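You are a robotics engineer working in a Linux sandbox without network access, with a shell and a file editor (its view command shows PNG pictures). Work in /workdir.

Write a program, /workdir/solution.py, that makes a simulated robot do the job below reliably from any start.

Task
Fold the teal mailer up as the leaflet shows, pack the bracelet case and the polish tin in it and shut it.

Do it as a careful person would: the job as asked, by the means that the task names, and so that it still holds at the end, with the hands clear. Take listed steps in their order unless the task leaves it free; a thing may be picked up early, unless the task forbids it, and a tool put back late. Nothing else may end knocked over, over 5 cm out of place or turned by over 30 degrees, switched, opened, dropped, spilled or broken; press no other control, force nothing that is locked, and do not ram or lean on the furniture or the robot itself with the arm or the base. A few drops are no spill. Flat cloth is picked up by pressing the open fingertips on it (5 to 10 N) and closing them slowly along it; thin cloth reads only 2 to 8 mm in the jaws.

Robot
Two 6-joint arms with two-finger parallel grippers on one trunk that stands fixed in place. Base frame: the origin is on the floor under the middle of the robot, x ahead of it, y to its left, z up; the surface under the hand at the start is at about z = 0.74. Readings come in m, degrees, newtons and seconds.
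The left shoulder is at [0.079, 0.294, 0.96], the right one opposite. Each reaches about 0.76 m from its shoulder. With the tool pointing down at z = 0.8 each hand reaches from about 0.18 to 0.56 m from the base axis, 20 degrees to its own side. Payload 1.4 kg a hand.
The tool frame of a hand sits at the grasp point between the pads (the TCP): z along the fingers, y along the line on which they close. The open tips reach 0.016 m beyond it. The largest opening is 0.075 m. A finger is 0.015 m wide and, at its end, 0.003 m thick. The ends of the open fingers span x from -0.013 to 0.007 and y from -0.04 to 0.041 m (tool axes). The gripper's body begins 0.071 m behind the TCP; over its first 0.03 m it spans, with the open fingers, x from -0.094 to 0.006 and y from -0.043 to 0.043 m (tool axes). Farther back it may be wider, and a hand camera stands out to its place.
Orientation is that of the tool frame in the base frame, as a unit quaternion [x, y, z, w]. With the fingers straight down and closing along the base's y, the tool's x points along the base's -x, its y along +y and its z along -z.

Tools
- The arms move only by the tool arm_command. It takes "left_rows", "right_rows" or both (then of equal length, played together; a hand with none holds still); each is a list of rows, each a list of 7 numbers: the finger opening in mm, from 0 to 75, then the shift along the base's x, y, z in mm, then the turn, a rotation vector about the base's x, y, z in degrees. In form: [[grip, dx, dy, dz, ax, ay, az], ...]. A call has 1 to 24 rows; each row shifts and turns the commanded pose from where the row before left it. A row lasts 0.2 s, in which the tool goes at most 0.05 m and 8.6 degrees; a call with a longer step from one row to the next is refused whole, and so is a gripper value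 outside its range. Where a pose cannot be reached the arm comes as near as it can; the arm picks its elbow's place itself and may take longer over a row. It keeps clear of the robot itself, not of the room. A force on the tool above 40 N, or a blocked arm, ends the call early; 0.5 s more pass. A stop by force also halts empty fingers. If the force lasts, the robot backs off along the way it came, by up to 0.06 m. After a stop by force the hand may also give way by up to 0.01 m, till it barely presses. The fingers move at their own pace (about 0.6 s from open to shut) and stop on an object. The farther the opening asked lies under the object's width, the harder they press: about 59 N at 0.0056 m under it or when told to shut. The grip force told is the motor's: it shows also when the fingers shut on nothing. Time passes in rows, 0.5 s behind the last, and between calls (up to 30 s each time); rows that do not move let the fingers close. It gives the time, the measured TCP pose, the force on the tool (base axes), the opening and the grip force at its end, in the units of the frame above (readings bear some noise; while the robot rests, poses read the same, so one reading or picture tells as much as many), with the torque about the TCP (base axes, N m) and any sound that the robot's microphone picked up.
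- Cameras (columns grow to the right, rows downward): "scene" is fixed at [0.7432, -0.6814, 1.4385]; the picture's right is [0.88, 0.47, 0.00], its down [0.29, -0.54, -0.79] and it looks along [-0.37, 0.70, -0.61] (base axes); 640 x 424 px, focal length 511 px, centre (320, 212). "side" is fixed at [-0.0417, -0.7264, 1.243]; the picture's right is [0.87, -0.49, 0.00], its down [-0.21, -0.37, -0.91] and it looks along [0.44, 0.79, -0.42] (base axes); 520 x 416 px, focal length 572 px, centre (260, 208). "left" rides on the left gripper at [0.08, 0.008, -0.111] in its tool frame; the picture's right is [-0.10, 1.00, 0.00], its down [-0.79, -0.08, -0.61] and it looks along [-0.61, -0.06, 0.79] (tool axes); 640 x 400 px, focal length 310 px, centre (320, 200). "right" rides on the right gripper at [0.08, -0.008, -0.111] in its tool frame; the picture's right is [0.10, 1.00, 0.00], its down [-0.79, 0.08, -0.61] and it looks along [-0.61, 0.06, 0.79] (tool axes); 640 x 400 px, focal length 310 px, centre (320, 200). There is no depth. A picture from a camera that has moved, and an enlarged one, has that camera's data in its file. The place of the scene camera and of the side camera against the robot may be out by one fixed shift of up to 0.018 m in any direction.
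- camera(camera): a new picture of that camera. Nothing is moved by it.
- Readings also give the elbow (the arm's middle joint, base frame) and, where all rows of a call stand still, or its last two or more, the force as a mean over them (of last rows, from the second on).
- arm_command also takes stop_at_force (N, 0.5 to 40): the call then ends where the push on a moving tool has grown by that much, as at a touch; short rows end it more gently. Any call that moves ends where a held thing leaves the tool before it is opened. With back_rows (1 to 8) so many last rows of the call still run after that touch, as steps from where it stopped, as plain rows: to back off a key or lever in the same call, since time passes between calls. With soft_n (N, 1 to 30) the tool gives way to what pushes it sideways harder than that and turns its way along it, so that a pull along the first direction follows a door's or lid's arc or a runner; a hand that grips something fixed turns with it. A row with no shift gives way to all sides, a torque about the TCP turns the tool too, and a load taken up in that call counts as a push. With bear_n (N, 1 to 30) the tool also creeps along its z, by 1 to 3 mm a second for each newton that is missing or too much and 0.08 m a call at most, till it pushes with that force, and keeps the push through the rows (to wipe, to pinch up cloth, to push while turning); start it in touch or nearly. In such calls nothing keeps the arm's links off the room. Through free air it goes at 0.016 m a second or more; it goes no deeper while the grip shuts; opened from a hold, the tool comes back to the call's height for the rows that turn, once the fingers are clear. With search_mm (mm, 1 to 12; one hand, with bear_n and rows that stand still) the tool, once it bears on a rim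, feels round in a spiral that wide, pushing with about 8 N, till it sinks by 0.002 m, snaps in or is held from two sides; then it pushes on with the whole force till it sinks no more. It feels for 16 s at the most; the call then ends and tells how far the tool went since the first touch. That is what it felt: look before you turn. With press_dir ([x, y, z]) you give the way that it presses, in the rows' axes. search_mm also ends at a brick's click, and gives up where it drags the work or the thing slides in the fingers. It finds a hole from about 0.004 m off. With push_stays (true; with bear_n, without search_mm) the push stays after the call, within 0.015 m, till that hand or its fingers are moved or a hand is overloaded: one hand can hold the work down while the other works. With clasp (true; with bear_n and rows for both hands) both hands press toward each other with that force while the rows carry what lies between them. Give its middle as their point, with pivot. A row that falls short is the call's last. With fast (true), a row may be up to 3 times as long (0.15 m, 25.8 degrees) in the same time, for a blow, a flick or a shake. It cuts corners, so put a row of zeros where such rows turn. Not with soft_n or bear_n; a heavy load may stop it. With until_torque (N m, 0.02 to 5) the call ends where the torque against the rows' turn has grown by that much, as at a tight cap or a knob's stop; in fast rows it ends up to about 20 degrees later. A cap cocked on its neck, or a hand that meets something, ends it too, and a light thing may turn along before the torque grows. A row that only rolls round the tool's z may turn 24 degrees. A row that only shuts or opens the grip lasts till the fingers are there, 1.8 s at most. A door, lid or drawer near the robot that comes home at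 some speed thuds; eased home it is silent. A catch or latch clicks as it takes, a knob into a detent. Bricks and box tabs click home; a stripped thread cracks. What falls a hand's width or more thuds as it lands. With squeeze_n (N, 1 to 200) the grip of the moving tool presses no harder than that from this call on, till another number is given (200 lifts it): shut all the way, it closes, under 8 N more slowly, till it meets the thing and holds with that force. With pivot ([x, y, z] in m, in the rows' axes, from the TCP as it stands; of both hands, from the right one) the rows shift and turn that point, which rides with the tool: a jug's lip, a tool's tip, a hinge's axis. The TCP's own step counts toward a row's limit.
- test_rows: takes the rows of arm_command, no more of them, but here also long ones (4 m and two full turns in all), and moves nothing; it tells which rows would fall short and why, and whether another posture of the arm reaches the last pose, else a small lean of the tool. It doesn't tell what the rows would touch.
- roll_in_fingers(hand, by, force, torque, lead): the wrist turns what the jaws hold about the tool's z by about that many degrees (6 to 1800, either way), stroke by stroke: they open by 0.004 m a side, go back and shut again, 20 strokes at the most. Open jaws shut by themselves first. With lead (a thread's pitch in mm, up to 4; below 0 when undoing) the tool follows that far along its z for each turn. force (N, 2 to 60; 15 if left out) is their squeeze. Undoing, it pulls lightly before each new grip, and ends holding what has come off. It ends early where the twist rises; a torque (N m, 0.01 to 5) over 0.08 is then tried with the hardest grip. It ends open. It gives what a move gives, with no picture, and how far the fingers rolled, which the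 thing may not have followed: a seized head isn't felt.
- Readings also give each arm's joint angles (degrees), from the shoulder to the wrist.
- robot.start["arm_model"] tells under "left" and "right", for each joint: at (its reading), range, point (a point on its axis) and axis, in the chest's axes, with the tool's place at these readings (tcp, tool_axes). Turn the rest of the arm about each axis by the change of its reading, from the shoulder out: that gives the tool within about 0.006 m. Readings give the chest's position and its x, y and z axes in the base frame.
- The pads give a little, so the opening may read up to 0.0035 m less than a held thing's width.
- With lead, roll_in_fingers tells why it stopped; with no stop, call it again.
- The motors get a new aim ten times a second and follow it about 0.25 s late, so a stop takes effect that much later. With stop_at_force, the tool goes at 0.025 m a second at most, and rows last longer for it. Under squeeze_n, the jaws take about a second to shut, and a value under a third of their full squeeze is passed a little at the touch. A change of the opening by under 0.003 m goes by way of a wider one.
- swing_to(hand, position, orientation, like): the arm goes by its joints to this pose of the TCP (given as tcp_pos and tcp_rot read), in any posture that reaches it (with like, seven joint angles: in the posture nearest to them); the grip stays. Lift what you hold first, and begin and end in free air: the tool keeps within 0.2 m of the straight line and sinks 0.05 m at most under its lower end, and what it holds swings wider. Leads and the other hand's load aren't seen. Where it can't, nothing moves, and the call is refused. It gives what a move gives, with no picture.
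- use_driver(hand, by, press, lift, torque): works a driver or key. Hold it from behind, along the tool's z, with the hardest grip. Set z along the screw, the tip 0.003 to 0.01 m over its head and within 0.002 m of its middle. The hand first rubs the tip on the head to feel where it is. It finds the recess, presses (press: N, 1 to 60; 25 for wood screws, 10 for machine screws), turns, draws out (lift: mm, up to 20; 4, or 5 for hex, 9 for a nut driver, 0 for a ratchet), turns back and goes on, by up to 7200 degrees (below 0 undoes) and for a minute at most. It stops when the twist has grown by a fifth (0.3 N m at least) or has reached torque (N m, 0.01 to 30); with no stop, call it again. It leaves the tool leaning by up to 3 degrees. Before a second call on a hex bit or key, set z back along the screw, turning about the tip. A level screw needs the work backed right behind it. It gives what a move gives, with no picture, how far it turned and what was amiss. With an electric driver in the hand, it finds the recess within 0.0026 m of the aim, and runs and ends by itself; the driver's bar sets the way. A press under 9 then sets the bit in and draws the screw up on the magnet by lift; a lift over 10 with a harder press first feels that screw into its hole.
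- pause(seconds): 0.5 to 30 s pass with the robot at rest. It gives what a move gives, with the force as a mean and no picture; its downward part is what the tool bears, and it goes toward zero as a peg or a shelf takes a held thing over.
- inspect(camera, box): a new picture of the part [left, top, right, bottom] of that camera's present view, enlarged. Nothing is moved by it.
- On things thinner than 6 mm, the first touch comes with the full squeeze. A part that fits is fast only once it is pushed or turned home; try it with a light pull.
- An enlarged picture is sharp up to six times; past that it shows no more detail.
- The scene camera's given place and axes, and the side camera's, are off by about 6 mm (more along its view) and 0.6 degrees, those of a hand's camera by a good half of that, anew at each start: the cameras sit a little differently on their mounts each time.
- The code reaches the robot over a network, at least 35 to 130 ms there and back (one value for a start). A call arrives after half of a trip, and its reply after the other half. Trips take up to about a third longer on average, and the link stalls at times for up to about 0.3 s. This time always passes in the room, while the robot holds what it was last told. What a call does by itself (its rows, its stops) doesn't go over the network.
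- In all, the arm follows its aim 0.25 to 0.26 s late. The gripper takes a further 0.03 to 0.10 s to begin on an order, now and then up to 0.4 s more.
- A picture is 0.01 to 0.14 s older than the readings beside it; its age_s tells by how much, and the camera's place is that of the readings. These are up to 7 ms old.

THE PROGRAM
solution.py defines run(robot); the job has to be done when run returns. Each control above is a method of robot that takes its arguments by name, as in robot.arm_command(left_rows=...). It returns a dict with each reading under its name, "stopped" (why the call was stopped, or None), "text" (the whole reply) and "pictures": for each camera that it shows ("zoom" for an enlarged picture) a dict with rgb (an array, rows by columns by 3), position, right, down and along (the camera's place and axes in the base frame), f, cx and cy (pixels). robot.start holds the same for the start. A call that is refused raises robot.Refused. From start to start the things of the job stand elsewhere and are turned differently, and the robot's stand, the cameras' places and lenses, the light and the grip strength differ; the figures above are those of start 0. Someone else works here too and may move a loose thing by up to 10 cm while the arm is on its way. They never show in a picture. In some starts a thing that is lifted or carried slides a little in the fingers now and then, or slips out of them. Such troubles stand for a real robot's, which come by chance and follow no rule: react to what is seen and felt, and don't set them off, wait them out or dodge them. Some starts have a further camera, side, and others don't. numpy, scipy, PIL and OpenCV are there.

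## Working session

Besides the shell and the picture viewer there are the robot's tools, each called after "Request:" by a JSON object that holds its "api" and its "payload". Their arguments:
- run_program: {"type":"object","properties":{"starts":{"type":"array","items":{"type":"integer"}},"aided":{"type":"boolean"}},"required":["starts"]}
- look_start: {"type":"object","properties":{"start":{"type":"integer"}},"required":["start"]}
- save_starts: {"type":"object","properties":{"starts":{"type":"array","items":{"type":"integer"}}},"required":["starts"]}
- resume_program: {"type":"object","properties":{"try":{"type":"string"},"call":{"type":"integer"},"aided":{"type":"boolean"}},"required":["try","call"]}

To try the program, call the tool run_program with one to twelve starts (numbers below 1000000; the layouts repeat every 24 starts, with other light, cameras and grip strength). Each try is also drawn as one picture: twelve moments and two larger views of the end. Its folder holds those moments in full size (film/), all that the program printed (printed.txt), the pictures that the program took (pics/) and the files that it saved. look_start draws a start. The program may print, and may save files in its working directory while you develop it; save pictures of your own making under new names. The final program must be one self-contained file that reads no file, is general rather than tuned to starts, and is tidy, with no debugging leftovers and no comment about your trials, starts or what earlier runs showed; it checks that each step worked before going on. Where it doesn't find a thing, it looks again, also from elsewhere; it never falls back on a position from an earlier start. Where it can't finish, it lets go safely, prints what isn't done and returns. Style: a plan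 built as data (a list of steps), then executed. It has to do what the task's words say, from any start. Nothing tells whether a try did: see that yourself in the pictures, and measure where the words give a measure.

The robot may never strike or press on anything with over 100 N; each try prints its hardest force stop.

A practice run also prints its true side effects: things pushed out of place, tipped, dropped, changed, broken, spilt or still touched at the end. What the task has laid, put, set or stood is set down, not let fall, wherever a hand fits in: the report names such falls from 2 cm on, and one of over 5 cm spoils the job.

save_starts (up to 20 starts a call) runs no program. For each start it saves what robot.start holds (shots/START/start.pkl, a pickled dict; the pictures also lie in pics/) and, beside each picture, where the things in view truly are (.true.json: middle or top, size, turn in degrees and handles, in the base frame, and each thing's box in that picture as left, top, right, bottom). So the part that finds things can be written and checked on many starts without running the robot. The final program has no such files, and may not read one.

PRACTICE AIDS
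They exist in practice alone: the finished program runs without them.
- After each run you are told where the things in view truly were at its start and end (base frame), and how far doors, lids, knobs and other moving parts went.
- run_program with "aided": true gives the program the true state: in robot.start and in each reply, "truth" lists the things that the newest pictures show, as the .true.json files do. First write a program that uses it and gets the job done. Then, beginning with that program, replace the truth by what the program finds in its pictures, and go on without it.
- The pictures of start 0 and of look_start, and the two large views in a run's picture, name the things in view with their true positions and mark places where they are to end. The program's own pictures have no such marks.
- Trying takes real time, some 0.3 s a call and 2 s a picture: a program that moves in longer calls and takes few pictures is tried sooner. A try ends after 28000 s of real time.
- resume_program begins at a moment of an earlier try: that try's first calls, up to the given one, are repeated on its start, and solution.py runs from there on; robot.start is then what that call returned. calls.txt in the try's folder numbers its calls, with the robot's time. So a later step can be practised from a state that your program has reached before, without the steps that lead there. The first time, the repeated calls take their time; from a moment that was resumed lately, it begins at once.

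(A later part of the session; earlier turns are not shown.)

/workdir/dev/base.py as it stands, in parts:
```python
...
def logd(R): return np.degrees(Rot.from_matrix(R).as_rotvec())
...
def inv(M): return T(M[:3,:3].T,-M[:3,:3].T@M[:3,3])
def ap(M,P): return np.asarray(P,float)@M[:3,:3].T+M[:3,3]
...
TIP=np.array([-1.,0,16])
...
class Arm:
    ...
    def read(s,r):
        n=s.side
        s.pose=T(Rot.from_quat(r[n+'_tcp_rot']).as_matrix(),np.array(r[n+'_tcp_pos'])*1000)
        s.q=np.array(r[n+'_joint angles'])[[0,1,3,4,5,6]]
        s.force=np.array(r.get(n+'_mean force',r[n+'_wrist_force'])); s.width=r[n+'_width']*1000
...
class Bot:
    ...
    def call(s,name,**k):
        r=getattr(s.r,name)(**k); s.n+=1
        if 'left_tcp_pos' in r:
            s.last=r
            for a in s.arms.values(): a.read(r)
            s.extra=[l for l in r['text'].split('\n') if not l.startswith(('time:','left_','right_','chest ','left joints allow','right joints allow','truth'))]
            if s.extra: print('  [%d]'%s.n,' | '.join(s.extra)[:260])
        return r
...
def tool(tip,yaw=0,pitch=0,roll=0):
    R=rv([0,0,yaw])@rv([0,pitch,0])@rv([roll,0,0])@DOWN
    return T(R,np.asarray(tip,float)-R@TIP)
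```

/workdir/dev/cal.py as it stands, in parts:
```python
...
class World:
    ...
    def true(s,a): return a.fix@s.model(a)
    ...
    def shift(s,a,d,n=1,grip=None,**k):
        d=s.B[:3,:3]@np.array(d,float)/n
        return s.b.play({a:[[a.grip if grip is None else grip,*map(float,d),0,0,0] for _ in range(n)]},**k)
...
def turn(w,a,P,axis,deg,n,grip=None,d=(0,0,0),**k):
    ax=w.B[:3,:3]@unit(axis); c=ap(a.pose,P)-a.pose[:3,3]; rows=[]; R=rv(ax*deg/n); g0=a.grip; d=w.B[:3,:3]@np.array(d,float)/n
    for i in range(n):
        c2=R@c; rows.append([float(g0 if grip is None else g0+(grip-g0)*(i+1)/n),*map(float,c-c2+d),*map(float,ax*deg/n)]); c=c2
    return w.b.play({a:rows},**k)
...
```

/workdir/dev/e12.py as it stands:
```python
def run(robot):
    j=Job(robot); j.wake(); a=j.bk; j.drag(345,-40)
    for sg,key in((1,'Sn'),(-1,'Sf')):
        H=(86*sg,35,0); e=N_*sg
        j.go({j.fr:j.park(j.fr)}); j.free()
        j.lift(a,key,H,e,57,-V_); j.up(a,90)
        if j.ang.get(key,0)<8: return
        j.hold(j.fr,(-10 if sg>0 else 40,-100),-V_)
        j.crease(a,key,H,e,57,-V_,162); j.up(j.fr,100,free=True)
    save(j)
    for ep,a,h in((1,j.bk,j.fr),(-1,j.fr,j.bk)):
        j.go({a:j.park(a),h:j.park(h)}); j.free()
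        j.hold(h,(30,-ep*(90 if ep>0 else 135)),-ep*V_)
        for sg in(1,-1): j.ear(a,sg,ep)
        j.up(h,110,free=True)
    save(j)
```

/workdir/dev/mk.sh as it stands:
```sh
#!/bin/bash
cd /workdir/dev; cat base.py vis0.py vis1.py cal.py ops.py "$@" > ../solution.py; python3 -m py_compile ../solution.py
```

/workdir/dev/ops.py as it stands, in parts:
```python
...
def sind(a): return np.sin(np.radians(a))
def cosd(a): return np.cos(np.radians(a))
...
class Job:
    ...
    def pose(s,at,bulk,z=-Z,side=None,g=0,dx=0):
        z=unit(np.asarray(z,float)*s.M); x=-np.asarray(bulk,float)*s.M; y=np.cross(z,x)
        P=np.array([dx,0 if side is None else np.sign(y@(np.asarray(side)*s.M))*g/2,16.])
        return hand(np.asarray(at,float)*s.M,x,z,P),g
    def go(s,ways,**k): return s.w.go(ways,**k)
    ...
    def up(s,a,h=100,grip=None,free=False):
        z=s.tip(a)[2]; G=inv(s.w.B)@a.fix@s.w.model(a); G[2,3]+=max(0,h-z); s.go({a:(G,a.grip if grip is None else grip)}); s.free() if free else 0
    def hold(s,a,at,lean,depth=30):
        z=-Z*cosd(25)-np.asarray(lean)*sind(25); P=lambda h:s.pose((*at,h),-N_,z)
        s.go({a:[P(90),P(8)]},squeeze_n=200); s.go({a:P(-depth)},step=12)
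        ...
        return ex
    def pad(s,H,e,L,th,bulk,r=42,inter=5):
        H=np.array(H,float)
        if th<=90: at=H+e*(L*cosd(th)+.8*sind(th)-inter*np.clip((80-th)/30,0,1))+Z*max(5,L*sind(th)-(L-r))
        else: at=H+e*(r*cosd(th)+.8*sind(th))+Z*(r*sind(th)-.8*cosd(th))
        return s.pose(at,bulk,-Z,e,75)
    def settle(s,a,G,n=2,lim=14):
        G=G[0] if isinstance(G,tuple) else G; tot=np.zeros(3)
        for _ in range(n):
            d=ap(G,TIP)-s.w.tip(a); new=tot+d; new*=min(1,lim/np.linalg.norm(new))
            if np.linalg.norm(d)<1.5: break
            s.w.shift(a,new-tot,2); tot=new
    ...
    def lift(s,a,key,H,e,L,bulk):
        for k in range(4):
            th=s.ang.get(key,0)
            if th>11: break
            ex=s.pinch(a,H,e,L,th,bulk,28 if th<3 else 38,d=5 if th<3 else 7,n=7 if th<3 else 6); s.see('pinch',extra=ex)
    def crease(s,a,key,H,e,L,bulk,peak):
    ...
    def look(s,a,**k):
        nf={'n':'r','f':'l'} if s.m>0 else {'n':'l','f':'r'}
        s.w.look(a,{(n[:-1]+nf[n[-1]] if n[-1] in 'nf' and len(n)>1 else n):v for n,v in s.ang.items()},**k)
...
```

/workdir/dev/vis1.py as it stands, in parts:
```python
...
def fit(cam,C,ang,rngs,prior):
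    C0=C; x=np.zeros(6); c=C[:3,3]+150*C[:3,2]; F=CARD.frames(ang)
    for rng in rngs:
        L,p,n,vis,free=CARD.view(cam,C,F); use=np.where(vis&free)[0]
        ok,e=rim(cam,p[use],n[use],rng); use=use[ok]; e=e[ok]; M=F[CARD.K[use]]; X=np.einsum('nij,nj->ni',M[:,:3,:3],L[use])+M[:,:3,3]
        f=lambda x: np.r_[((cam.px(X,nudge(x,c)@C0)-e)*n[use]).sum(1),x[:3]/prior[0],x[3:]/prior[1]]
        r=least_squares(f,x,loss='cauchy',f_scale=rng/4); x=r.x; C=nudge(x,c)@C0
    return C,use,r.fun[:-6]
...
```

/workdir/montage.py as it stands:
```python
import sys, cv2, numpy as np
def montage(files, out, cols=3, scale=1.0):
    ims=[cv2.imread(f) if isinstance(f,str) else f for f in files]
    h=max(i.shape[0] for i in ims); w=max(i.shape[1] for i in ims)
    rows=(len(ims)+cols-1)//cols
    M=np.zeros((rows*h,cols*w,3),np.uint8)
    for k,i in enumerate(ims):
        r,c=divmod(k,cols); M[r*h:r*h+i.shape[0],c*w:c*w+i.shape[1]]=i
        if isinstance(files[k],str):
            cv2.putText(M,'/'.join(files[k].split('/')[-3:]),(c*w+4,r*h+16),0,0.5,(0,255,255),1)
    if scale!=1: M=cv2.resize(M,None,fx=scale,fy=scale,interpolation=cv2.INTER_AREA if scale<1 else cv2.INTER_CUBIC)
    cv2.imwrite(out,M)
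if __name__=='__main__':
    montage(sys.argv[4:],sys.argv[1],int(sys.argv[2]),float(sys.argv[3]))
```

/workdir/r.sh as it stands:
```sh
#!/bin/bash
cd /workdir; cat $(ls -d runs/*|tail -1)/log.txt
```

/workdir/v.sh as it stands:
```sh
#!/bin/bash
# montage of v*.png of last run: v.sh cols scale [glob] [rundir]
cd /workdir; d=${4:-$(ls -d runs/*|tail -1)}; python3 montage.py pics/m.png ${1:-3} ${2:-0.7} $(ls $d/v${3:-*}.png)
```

```bash
cd /workdir; ./r.sh | grep look | head -20; ./v.sh 5 0.45 '*[tkld]'
```

```text
look right 182 0.2 [-5.2  3.9  3.8] [ 1.4 -0.9  4.1]
look left 186 0.2 [7.1 1.2 0.9] [ 2.9 -1.   3.3]
look right 119 0.1 [ 0.6  5.  -3.6] [-0.2  0.4 -0.2]
look right 104 0.2 [-0.5  0.8  5.9] [0.8 0.  0.4]
look right 118 0.1 [ 0.   1.5 -0.3] [-0.  -0.   0.2]
look right 104 0.2 [-0.7  0.6  5.6] [ 0.8 -0.   0.3]
look right 113 0.1 [ 0.6 -2.5  0.9] [ 0.  -0.2 -0.9]
look right 99 0.2 [-0.7  0.5  5.5] [0.6 0.1 0.4]
look right 125 0.2 [-0.4 -9.6  0.1] [ 0.1 -0.5  0.9]
look right 89 0.1 [0.5 1.  6.4] [ 0.2  1.1 -0.1]
look right 133 0.2 [-0.6  0.2  1.3] [-0.1  0.2 -0.1]
look right 97 0.1 [0.1 1.2 5.2] [ 0.4  0.7 -0.2]
```

View /workdir/pics/m.png

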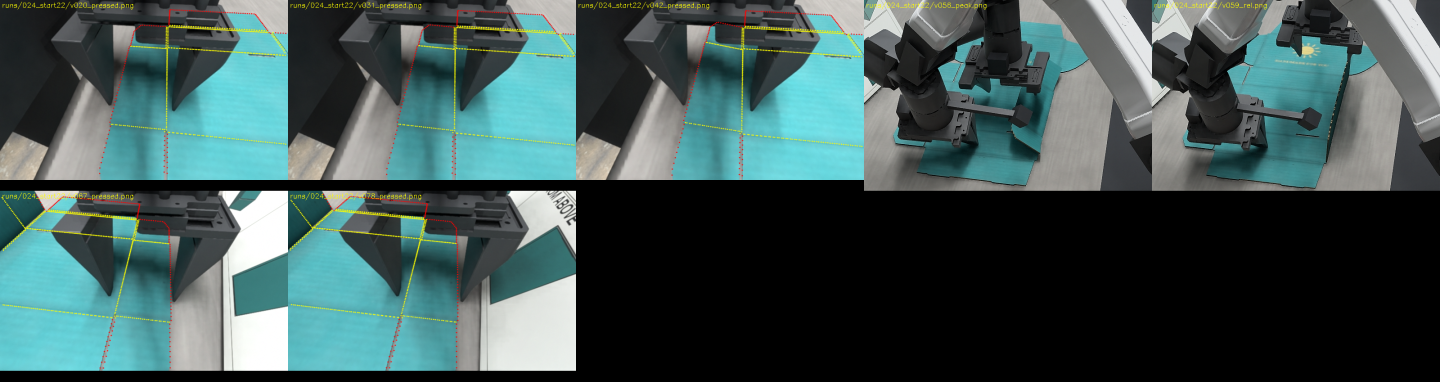

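```bash
cd /workdir; ./r.sh | grep -v look | head -12; grep -v 'stops so far: 1, the hardest at 40 N$' runs/024_start22/printed.txt | grep '\[[0-9]*\] ' | cut -c1-250 | head -5
```

```text
mount left [-1.6  1.3  0. ] [-0.  -0.3  0.   0.3]
mount right [-0.8 -1.4 -1.6] [-0.1  0.4  0.  -0.4]
13 drag  moved [ 0. -3.] 0 tilt 0
25 pinch Sn=2.3  61.1 13.3 35.8 0.0 [ 4.1  0.1 19.9]
36 pinch Sn=9.0 moved [-1.  0.] -1 tilt 0 60.9 15.2 53.1 15.4 [-0.7 -0.8 22.6]
47 pinch Sn=21.8 moved [-3.  2.] 0 tilt 0 63.2 14.8 50.4 2.8 [ 4.3  2.3 -0.4]
56 peak Sn=147.5 Ebn=-13.9 Efn=-13.7 Eff=1.3 moved [-4.  7.] 1 tilt 0 [-4.2 -1.4  6.6] [53.9 39.2 17.8]
59 rel Sn=87.2 Ebn=-1.0 Efn=-1.1 
resync right [ 1.3 -0.1  9.2] [ 0.6 -0.2 -0.3]
resync left [-0.9  5.4  6.8] [ 0.   0.4 -0.2]
resync left [-3.7 -1.7 -7.4] [ 0.5 -0.4  0.2]
72 pinch Sn=86.3 moved [-33.  -9.] -6 tilt 0 0.0 15.5 0.0 15.6 [-3.4  0.2 13.7]
  [44] stops so far: 1, the hardest at 40 N | stopped in row 6 (right hand): the force on the tool passed its limit at 40 N (the readings are from after the stop); the commanded pose is now the measured one
```

View /workdir/runs/024_start22/film/01_12s.png

```text
The path /workdir/runs/024_start22/film/01_12s.png does not exist. Please provide a valid path.
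```

```bash
cd /workdir/dev
python3 - <<'EOF'
s=open('ops.py').read()
a=s.index("    def hold(s"); b=s.index("    def pad(s")
s=s[:a]+'''    def give(s,a,at):
        r=np.linalg.norm((ap(s.w.B,np.array(at,float)*s.M)-a.point[0])[:2])-20
        return r*r/80000+.3
    def hold(s,a,at,lean,force=14):
        z=-Z*cosd(25)-np.asarray(lean)*sind(25); P=lambda h:s.pose((*at,h),-N_,z)
        s.go({a:[P(90),P(8)]},squeeze_n=200); s.go({a:P(-force*s.give(a,(*at,0)))},step=12)
    def pinch(s,a,H,e,L,th,bulk,roll,d=8,sq=16,force=22,n=3):
        H=np.array(H,float); o=L*cosd(th)+(4 if th<8 else 6); g=min(75,o+d); I=H+e*(o-g); press=force*s.give(a,I)
        P=lambda h,r=-2.5,g=g:s.pose(I+Z*h,bulk,-Z*cosd(r)+e*sind(r),-e,g)
        s.go({a:P(70)},squeeze_n=200); s.look(a); s.go({a:P(8)}); s.settle(a,P(8),1); s.w.shift(a,(0,0,-8-press),5); s.look(a,learn=None,tag='pressed')
        s.w.shift(a,(0,0,0),5,grip=0,squeeze_n=sq); w0=a.width; f0=s.b.last[a.side+'_grasp_force']; F0=a.force
        M=inv(s.w.B)@s.w.true(a); sg=np.sign(M[:3,1]@(-e*s.M))
        turn(s.w,a,(0,sg*(a.width/2+1.5),16),np.cross(e*s.M,Z),roll,n)
        ex=(F0,w0,f0,a.width,s.b.last[a.side+'_grasp_force'],a.force)
        s.w.shift(a,(0,0,0),3,grip=min(75,a.width+20),squeeze_n=200); s.w.shift(a,(0,0,press+25),3)
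        return ex
'''+s[b:]
s=s.replace("28 if th<3 else 38","30 if th<3 else 38").replace("n=7 if th<3 else 6","n=10 if th<3 else 8")
open('ops.py','w').write(s)
s=open('base.py').read()
s=s.replace("'left joints allow'","'stops so far','left joints allow'")
open('base.py','w').write(s)
EOF
./mk.sh e12.py
```

```text
(no output)
```

Request:
{"api": "run_program", "payload": {"starts": [22], "aided": true}}

```text
start 22: the program ran to its end; ended at 82 s after 59 calls; force stops 0; side effects: none; picture: runs/025_start22/film.png
truly, at the start (base frame, m): teal mailer middle [0.39, -0.061, 0.741], turned -179.0 degrees; bracelet case middle [0.285, 0.264, 0.748], turned -115.0 degrees; teal mailer inside top [0.39, -0.062, 0.742], turned -179.0 degrees; polish tin middle [0.242, -0.418, 0.748], turned 7.0 degrees; teal mailer right lid wing middle [0.288, -0.248, 0.741], turned to 0.0 degrees (shut 90.0, open 0.0); teal mailer right front ear middle [0.275, 0.03, 0.741], turned to -0.0 degrees (shut 90.0, open 0.0); teal mailer lid middle [0.392, -0.243, 0.741], turned to -0.0 degrees (shut 90.0, open 0.0); teal mailer wall top middle [0.389, 0.063, 0.741], turned to -0.0 degrees (shut 90.0, open 0.0); teal mailer inner wall middle [0.388, 0.094, 0.741], turned to -0.0 degrees (shut 90.0, open 0.0); teal mailer front wall middle [0.389, 0.033, 0.741], turned to -0.0 degrees (shut 90.0, open 0.0); teal mailer back wall middle [0.391, -0.154, 0.741], turned to -0.0 degrees (shut 90.0, open 0.0); teal mailer right back ear middle [0.276, -0.153, 0.741], turned to 0.0 degrees (shut 90.0, open 0.0); teal mailer lid flap middle [0.392, -0.329, 0.741], turned to -0.0 degrees (shut 90.0, open 0.0); teal mailer right side middle [0.275, -0.062,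 0.741], turned to -0.0 degrees (shut 90.0, open 0.0); teal mailer left lid wing middle [0.495, -0.246, 0.741], turned to 0.0 degrees (shut 90.0, open 0.0); teal mailer left back ear middle [0.505, -0.151, 0.741], turned to 0.0 degrees (shut 90.0, open 0.0)
truly, at the end (base frame, m): teal mailer middle [0.345, -0.037, 0.741], turned 180.0 degrees; bracelet case middle [0.285, 0.264, 0.748], turned -115.0 degrees; teal mailer inside top [0.345, -0.038, 0.742], turned 180.0 degrees; polish tin middle [0.242, -0.418, 0.748], turned 7.0 degrees; teal mailer right side middle [0.23, -0.037, 0.741], turned to 0.1 degrees (shut 90.0, open 0.0); teal mailer right back ear middle [0.231, -0.128, 0.741], turned to 0.0 degrees (shut 90.0, open 0.0); teal mailer back wall middle [0.345, -0.13, 0.741], turned to -0.0 degrees (shut 90.0, open 0.0); teal mailer inner wall middle [0.345, 0.117, 0.741], turned to 0.0 degrees (shut 90.0, open 0.0); teal mailer right front ear middle [0.231, 0.055, 0.741], turned to 0.1 degrees (shut 90.0, open 0.0); teal mailer right lid wing middle [0.241, -0.223, 0.741], turned to 0.3 degrees (shut 90.0, open 0.0); teal mailer wall top middle [0.345, 0.087, 0.741], turned to 0.2 degrees (shut 90.0, open 0.0); teal mailer front wall middle [0.345, 0.056, 0.741], turned to 0.0 degrees (shut 90.0, open 0.0); teal mailer lid middle [0.345, -0.22, 0.741], turned to 0.0 degrees (shut 90.0, open 0.0); teal mailer left side middle [0.46, -0.037, 0.741], turned to 0.1 degrees (shut 90.0, open 0.0); teal mailer left back ear middle [0.459, -0.129, 0.741], turned to 0.0 degrees (shut 90.0, open 0.0); teal mailer left front ear middle [0.459, 0.054, 0.741], turned to 0.1 degrees (shut 90.0, open 0.0)
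truly, parts that move: teal mailer right lid wing turns from 90 (shut) to 0 (open) degrees: 0 at the start, 0 to 0.3 on the way, 0.3 at the end; teal mailer right front ear turns from 90 (shut) to 0 (open) degrees: -0 at the start, -0 to 0.1 on the way, 0.1 at the end; teal mailer lid turns from 90 (shut) to 0 (open) degrees: -0 at the start, -0 to 0.1 on the way, 0 at the end; teal mailer wall top turns from 90 (shut) to 0 (open) degrees: -0 at the start, -0 to 0.2 on the way, 0.2 at the end; teal mailer inner wall turns from 90 (shut) to 0 (open) degrees: -0 at the start, -0 to -0 on the way, 0 at the end; teal mailer front wall turns from 90 (shut) to 0 (open) degrees: -0 at the start, -0 to -0 on the way, 0 at the end; teal mailer back wall turns from 90 (shut) to 0 (open) degrees: -0 at the start, -0.1 to -0 on the way, -0 at the end; teal mailer right back ear turns from 90 (shut) to 0 (open) degrees: 0 at the start, 0 to 0 on the way, 0 at the end
13 drag  moved [ 0. -3.] 0 tilt 0
  [17] right hand out of reach, approached as far as the arm can: row 1 (row 1: the arm would meet the robot's body; short by 0.016 m and 0.0 degrees)
  [18] right hand out of reach, approached as far as the arm can: row 1 (row 1: the arm would meet the robot's body; short by 0.007 m and 0.0 degrees)
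  [19] right hand out of reach, approached as far as the arm can: row 1 (row 1: the arm would meet the robot's body; short by 0.008 m and 0.0 degrees)
25 pinch   [ 0.2 -0.2 -0. ] 0.0 0.2 0.0 0.1 [-2.7 -1.5  2.6]
36 pinch   [-0.2 -0.2  0. ] 0.1 0.1 0.1 0.1 [-3.  -2.4  0.2]
47 pinch   [-0.1  0.4  0. ] 0.0 40.7 0.0 41.0 [-4.  -3.2  1.3]
58 pinch   [ 0.2  0.6 -0.1] 0.0 40.9 0.0 41.3 [-3.9 -4.6  0.8]
  [59] right hand out of reach, approached as far as the arm can: row 3 (row 3: joint 4 at its end (1 is at the shoulder); short by 0.006 m and 0.0 degrees)
```

```bash
cd /workdir; ./v.sh 5 0.45 '*[tkl]'
```

```text
ls: cannot access 'runs/025_start22/v*[tkl].png': No such file or directory
Traceback (most recent call last):
  File "/workdir/montage.py", line 14, in <module>
    montage(sys.argv[4:],sys.argv[1],int(sys.argv[2]),float(sys.argv[3]))
    ~~~~~~~^^^^^^^^^^^^^^^^^^^^^^^^^^^^^^^^^^^^^^^^^^^^^^^^^^^^^^^^^^^^^^
  File "/workdir/montage.py", line 4, in montage
    h=max(i.shape[0] for i in ims); w=max(i.shape[1] for i in ims)
ValueError: max() iterable argument is empty
```

View /workdir/pics/m.png

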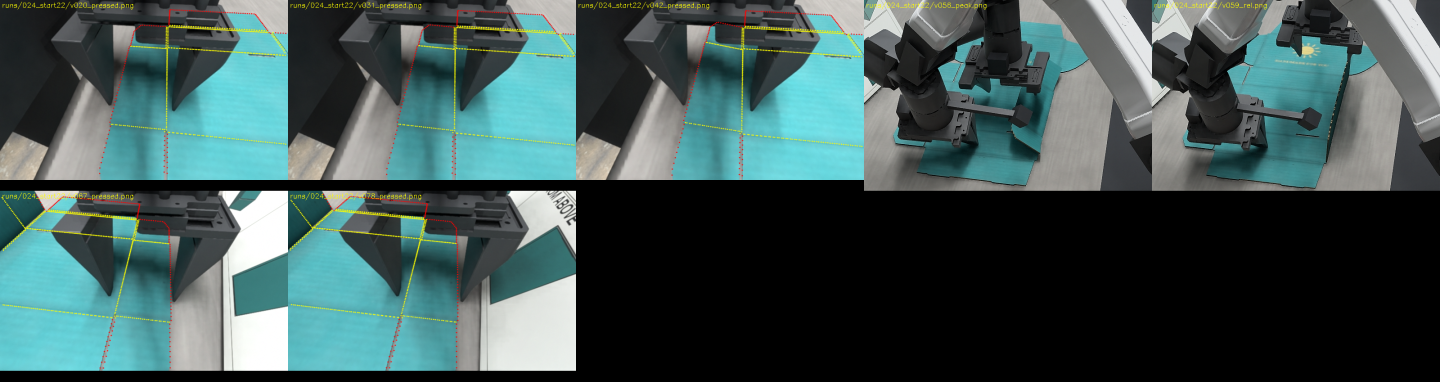

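```bash
cd /workdir/dev; cat > e14.py <<'EOF'
import re
def run(robot):
    b=Bot(robot); R,L=b.R,b.L
    b.go({R:tool((380,-200,820),90),L:tool((300,420,880))})
    def probe(G0,d):
        rows=[[66,*map(float,G0[:3,3]-R.cmd[:3,3]),*map(float,logd(G0[:3,:3]@R.cmd[:3,:3].T))]]+[[66,*d,0,0,0]]*23
        t=robot.test_rows(right_rows=rows)['text']; m=re.search(r'rows? (\d+)',t); why=re.search(r'(body|joint \d|posture|other arm|reach)',t[m.end():]) if m else None
        return '%d(%s)'%(ap(G0,TIP)[0]+d[0]*(int(m[1])-2),why[1][:7] if why else '?') if m else 'ok'
    for yaw,pitch,roll in((90,0,0),(90,0,-10),(90,0,10),(90,-30,0),(0,0,0)):
        for z in(710,760,820):
            print(yaw,pitch,roll,z,*[f'y{y}:'+probe(tool((320,y,z),yaw,pitch,roll),(-8,0,0))+'..'+probe(tool((400,y,z),yaw,pitch,roll),(10,0,0)) for y in(50,-50,-150,-250,-350)])
    print(robot.start['arm_model']['right']['range'],R.point.round())
EOF
./mk.sh e14.py
```

```text
(no output)
```

Request:
{"api": "run_program", "payload": {"starts": [22]}}

```text
start 22: the program ran to its end; ended at 14 s after 151 calls; force stops 0; side effects: none; picture: runs/026_start22/film.png
truly, at the start (base frame, m): teal mailer middle [0.39, -0.061, 0.741], turned -179.0 degrees; bracelet case middle [0.285, 0.264, 0.748], turned -115.0 degrees; teal mailer inside top [0.39, -0.062, 0.742], turned -179.0 degrees; polish tin middle [0.242, -0.418, 0.748], turned 7.0 degrees; teal mailer right lid wing middle [0.288, -0.248, 0.741], turned to 0.0 degrees (shut 90.0, open 0.0); teal mailer right front ear middle [0.275, 0.03, 0.741], turned to -0.0 degrees (shut 90.0, open 0.0); teal mailer lid middle [0.392, -0.243, 0.741], turned to -0.0 degrees (shut 90.0, open 0.0); teal mailer wall top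 middle [0.389, 0.063, 0.741], turned to -0.0 degrees (shut 90.0, open 0.0); teal mailer inner wall middle [0.388, 0.094, 0.741], turned to -0.0 degrees (shut 90.0, open 0.0); teal mailer front wall middle [0.389, 0.033, 0.741], turned to -0.0 degrees (shut 90.0, open 0.0); teal mailer back wall middle [0.391, -0.154, 0.741], turned to -0.0 degrees (shut 90.0, open 0.0); teal mailer right back ear middle [0.276, -0.153, 0.741], turned to 0.0 degrees (shut 90.0, open 0.0); teal mailer lid flap middle [0.392, -0.329, 0.741], turned to -0.0 degrees (shut 90.0, open 0.0); teal mailer right side middle [0.275, -0.062, 0.741], turned to -0.0 degrees (shut 90.0, open 0.0); teal mailer left lid wing middle [0.495, -0.246, 0.741], turned to 0.0 degrees (shut 90.0, open 0.0); teal mailer left back ear middle [0.505, -0.151, 0.741], turned to 0.0 degrees (shut 90.0, open 0.0)
truly, at the end (base frame, m): teal mailer middle [0.39, -0.061, 0.741], turned -179.0 degrees; bracelet case middle [0.285, 0.264, 0.748], turned -115.0 degrees; teal mailer inside top [0.39, -0.062, 0.742], turned -179.0 degrees; polish tin middle [0.242, -0.418, 0.748], turned 7.0 degrees; teal mailer lid middle [0.392, -0.243, 0.741], turned to -0.0 degrees (shut 90.0, open 0.0); teal mailer back wall middle [0.391, -0.154, 0.741], turned to -0.0 degrees (shut 90.0, open 0.0); teal mailer right lid wing middle [0.288, -0.248, 0.741], turned to 0.0 degrees (shut 90.0, open 0.0); teal mailer left lid wing middle [0.495, -0.246, 0.741], turned to 0.0 degrees (shut 90.0, open 0.0); teal mailer right back ear middle [0.276, -0.153, 0.741], turned to 0.0 degrees (shut 90.0, open 0.0); teal mailer lid flap middle [0.392, -0.329, 0.741], turned to -0.0 degrees (shut 90.0, open 0.0); teal mailer left back ear middle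 [0.505, -0.151, 0.741], turned to 0.0 degrees (shut 90.0, open 0.0); teal mailer right side middle [0.275, -0.062, 0.741], turned to -0.0 degrees (shut 90.0, open 0.0); teal mailer left side middle [0.504, -0.059, 0.741], turned to -0.0 degrees (shut 90.0, open 0.0); teal mailer front wall middle [0.389, 0.033, 0.741], turned to -0.0 degrees (shut 90.0, open 0.0); teal mailer right front ear middle [0.275, 0.03, 0.741], turned to -0.0 degrees (shut 90.0, open 0.0); teal mailer left front ear middle [0.503, 0.032, 0.741], turned to -0.0 degrees (shut 90.0, open 0.0)
truly, parts that move: teal mailer right lid wing turns from 90 (shut) to 0 (open) degrees: 0 at the start, 0 to 0 on the way, 0 at the end; teal mailer right front ear turns from 90 (shut) to 0 (open) degrees: -0 at the start, -0 to -0 on the way, -0 at the end; teal mailer lid turns from 90 (shut) to 0 (open) degrees: -0 at the start, -0 to -0 on the way, -0 at the end; teal mailer wall top turns from 90 (shut) to 0 (open) degrees: -0 at the start, -0 to -0 on the way, -0 at the end; teal mailer inner wall turns from 90 (shut) to 0 (open) degrees: -0 at the start, -0 to -0 on the way, -0 at the end; teal mailer front wall turns from 90 (shut) to 0 (open) degrees: -0 at the start, -0 to -0 on the way, -0 at the end; teal mailer back wall turns from 90 (shut) to 0 (open) degrees: -0 at the start, -0 to -0 on the way, -0 at the end; teal mailer right back ear turns from 90 (shut) to 0 (open) degrees: 0 at the start, 0 to 0 on the way, 0 at the end
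232(body)..560(posture) y-250:232(body)..590(posture) y-350:232(body)..590(posture)
90 0 0 760 y50:232(body)..420(posture) y-50:232(body)..500(posture) y-150:232(body)..560(posture) y-250:232(body)..580(posture) y-350:232(body)..590(posture)
90 0 0 820 y50:216(body)..410(joint 4) y-50:216(body)..490(joint 4) y-150:216(body)..550(joint 4) y-250:216(body)..570(joint 4) y-350:216(body)..580(joint 4)
90 0 -10 710 y50:224(body)..470(posture) y-50:224(body)..550(posture) y-150:224(body)..600(posture) y-250:224(body)..ok y-350:224(body)..ok
90 0 -10 760 y50:240(body)..460(posture) y-50:240(body)..550(posture) y-150:240(body)..600(posture) y-250:240(body)..ok y-350:240(body)..ok
90 0 -10 820 y50:224(body)..450(posture) y-50:224(body)..540(posture) y-150:224(body)..590(posture) y-250:224(body)..620(posture) y-350:224(body)..ok
90 0 10 710 y50:216(body)..390(posture) y-50:216(body)..460(joint 4) y-150:216(body)..510(joint 4) y-250:216(body)..540(posture) y-350:216(body)..550(joint 4)
90 0 10 760 y50:216(body)..390(joint 4) y-50:216(body)..460(joint 4) y-150:216(body)..510(joint 4) y-250:216(body)..540(joint 4) y-350:216(body)..550(joint 4)
90 0 10 820 y50:208(body)..390(joint 4) y-50:208(body)..440(joint 4) y-150:208(body)..490(joint 4) y-250:208(body)..520(joint 4) y-350:208(body)..530(joint 4)
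90 -30 0 710 y50:232(body)..530(posture) y-50:232(body)..570(posture) y-150:232(body)..590(posture) y-250:232(body)..590(posture) y-350:280(joint 6)..580(posture)
90 -30 0 760 y50:232(body)..530(posture) y-50:232(body)..570(posture) y-150:232(body)..590(posture) y-250:232(body)..590(posture) y-350:280(joint 6)..570(joint 4)
90 -30 0 820 y50:216(body)..520(posture) y-50:216(body)..560(posture) y-150:216(body)..580(posture) y-250:216(body)..580(joint 4) y-350:280(joint 6)..560(joint 4)
0 0 0 710 y50:272(body)..420(posture) y-50:272(body)..490(posture) y-150:272(body)..530(posture) y-250:272(body)..550(posture) y-350:272(body)..550(posture)
0 0 0 760 y50:176(body)..420(posture) y-50:176(body)..490(posture) y-150:176(body)..530(posture) y-250:200(body)..550(posture) y-350:192(body)..550(posture)
0 0 0 820 y50:176(body)..410(joint 4) y-50:176(body)..480(joint 4) y-150:176(body)..520(joint 4) y-250:224(body)..540(joint 4) y-350:192(body)..540(joint 4)
[[-148.0, 173.0], [-88.0, 118.0], [0.0, 0.0], [2.0, 175.0], [-88.0, 88.0], [2.0, 178.0], [-118.0, 118.0]] [[  60. -300.  919.]
 [  79. -294.  960.]
 [ 136. -279. 1217.]
 [ 377. -211. 1191.]
 [ 416. -200. 1117.]
 [ 378. -211. 1082.]]
```

```bash
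cd /workdir; ls dev; wc -l dev/*.py
```

```text
a1.py
a2.py
a3.py
a4.py
a5.py
a6.py
base.py
cal.pkl
cal.py
e1.py
e10.py
e11.py
e12.py
e13.py
e14.py
e2.py
e3.py
e4.py
e5.py
e6.py
e7.py
e8.py
e9.py
mk.sh
mkr.sh
off.py
ops.py
vis0.py
vis1.py
   18 dev/a1.py
   22 dev/a2.py
   22 dev/a3.py
   31 dev/a4.py
   11 dev/a5.py
   12 dev/a6.py
  102 dev/base.py
   91 dev/cal.py
   15 dev/e1.py
   16 dev/e10.py
   17 dev/e11.py
   16 dev/e12.py
   11 dev/e13.py
   12 dev/e14.py
   10 dev/e2.py
   23 dev/e3.py
   19 dev/e4.py
   21 dev/e5.py
   17 dev/e6.py
   19 dev/e7.py
   19 dev/e8.py
   27 dev/e9.py
    5 dev/off.py
  115 dev/ops.py
   36 dev/vis0.py
   69 dev/vis1.py
  776 total
```

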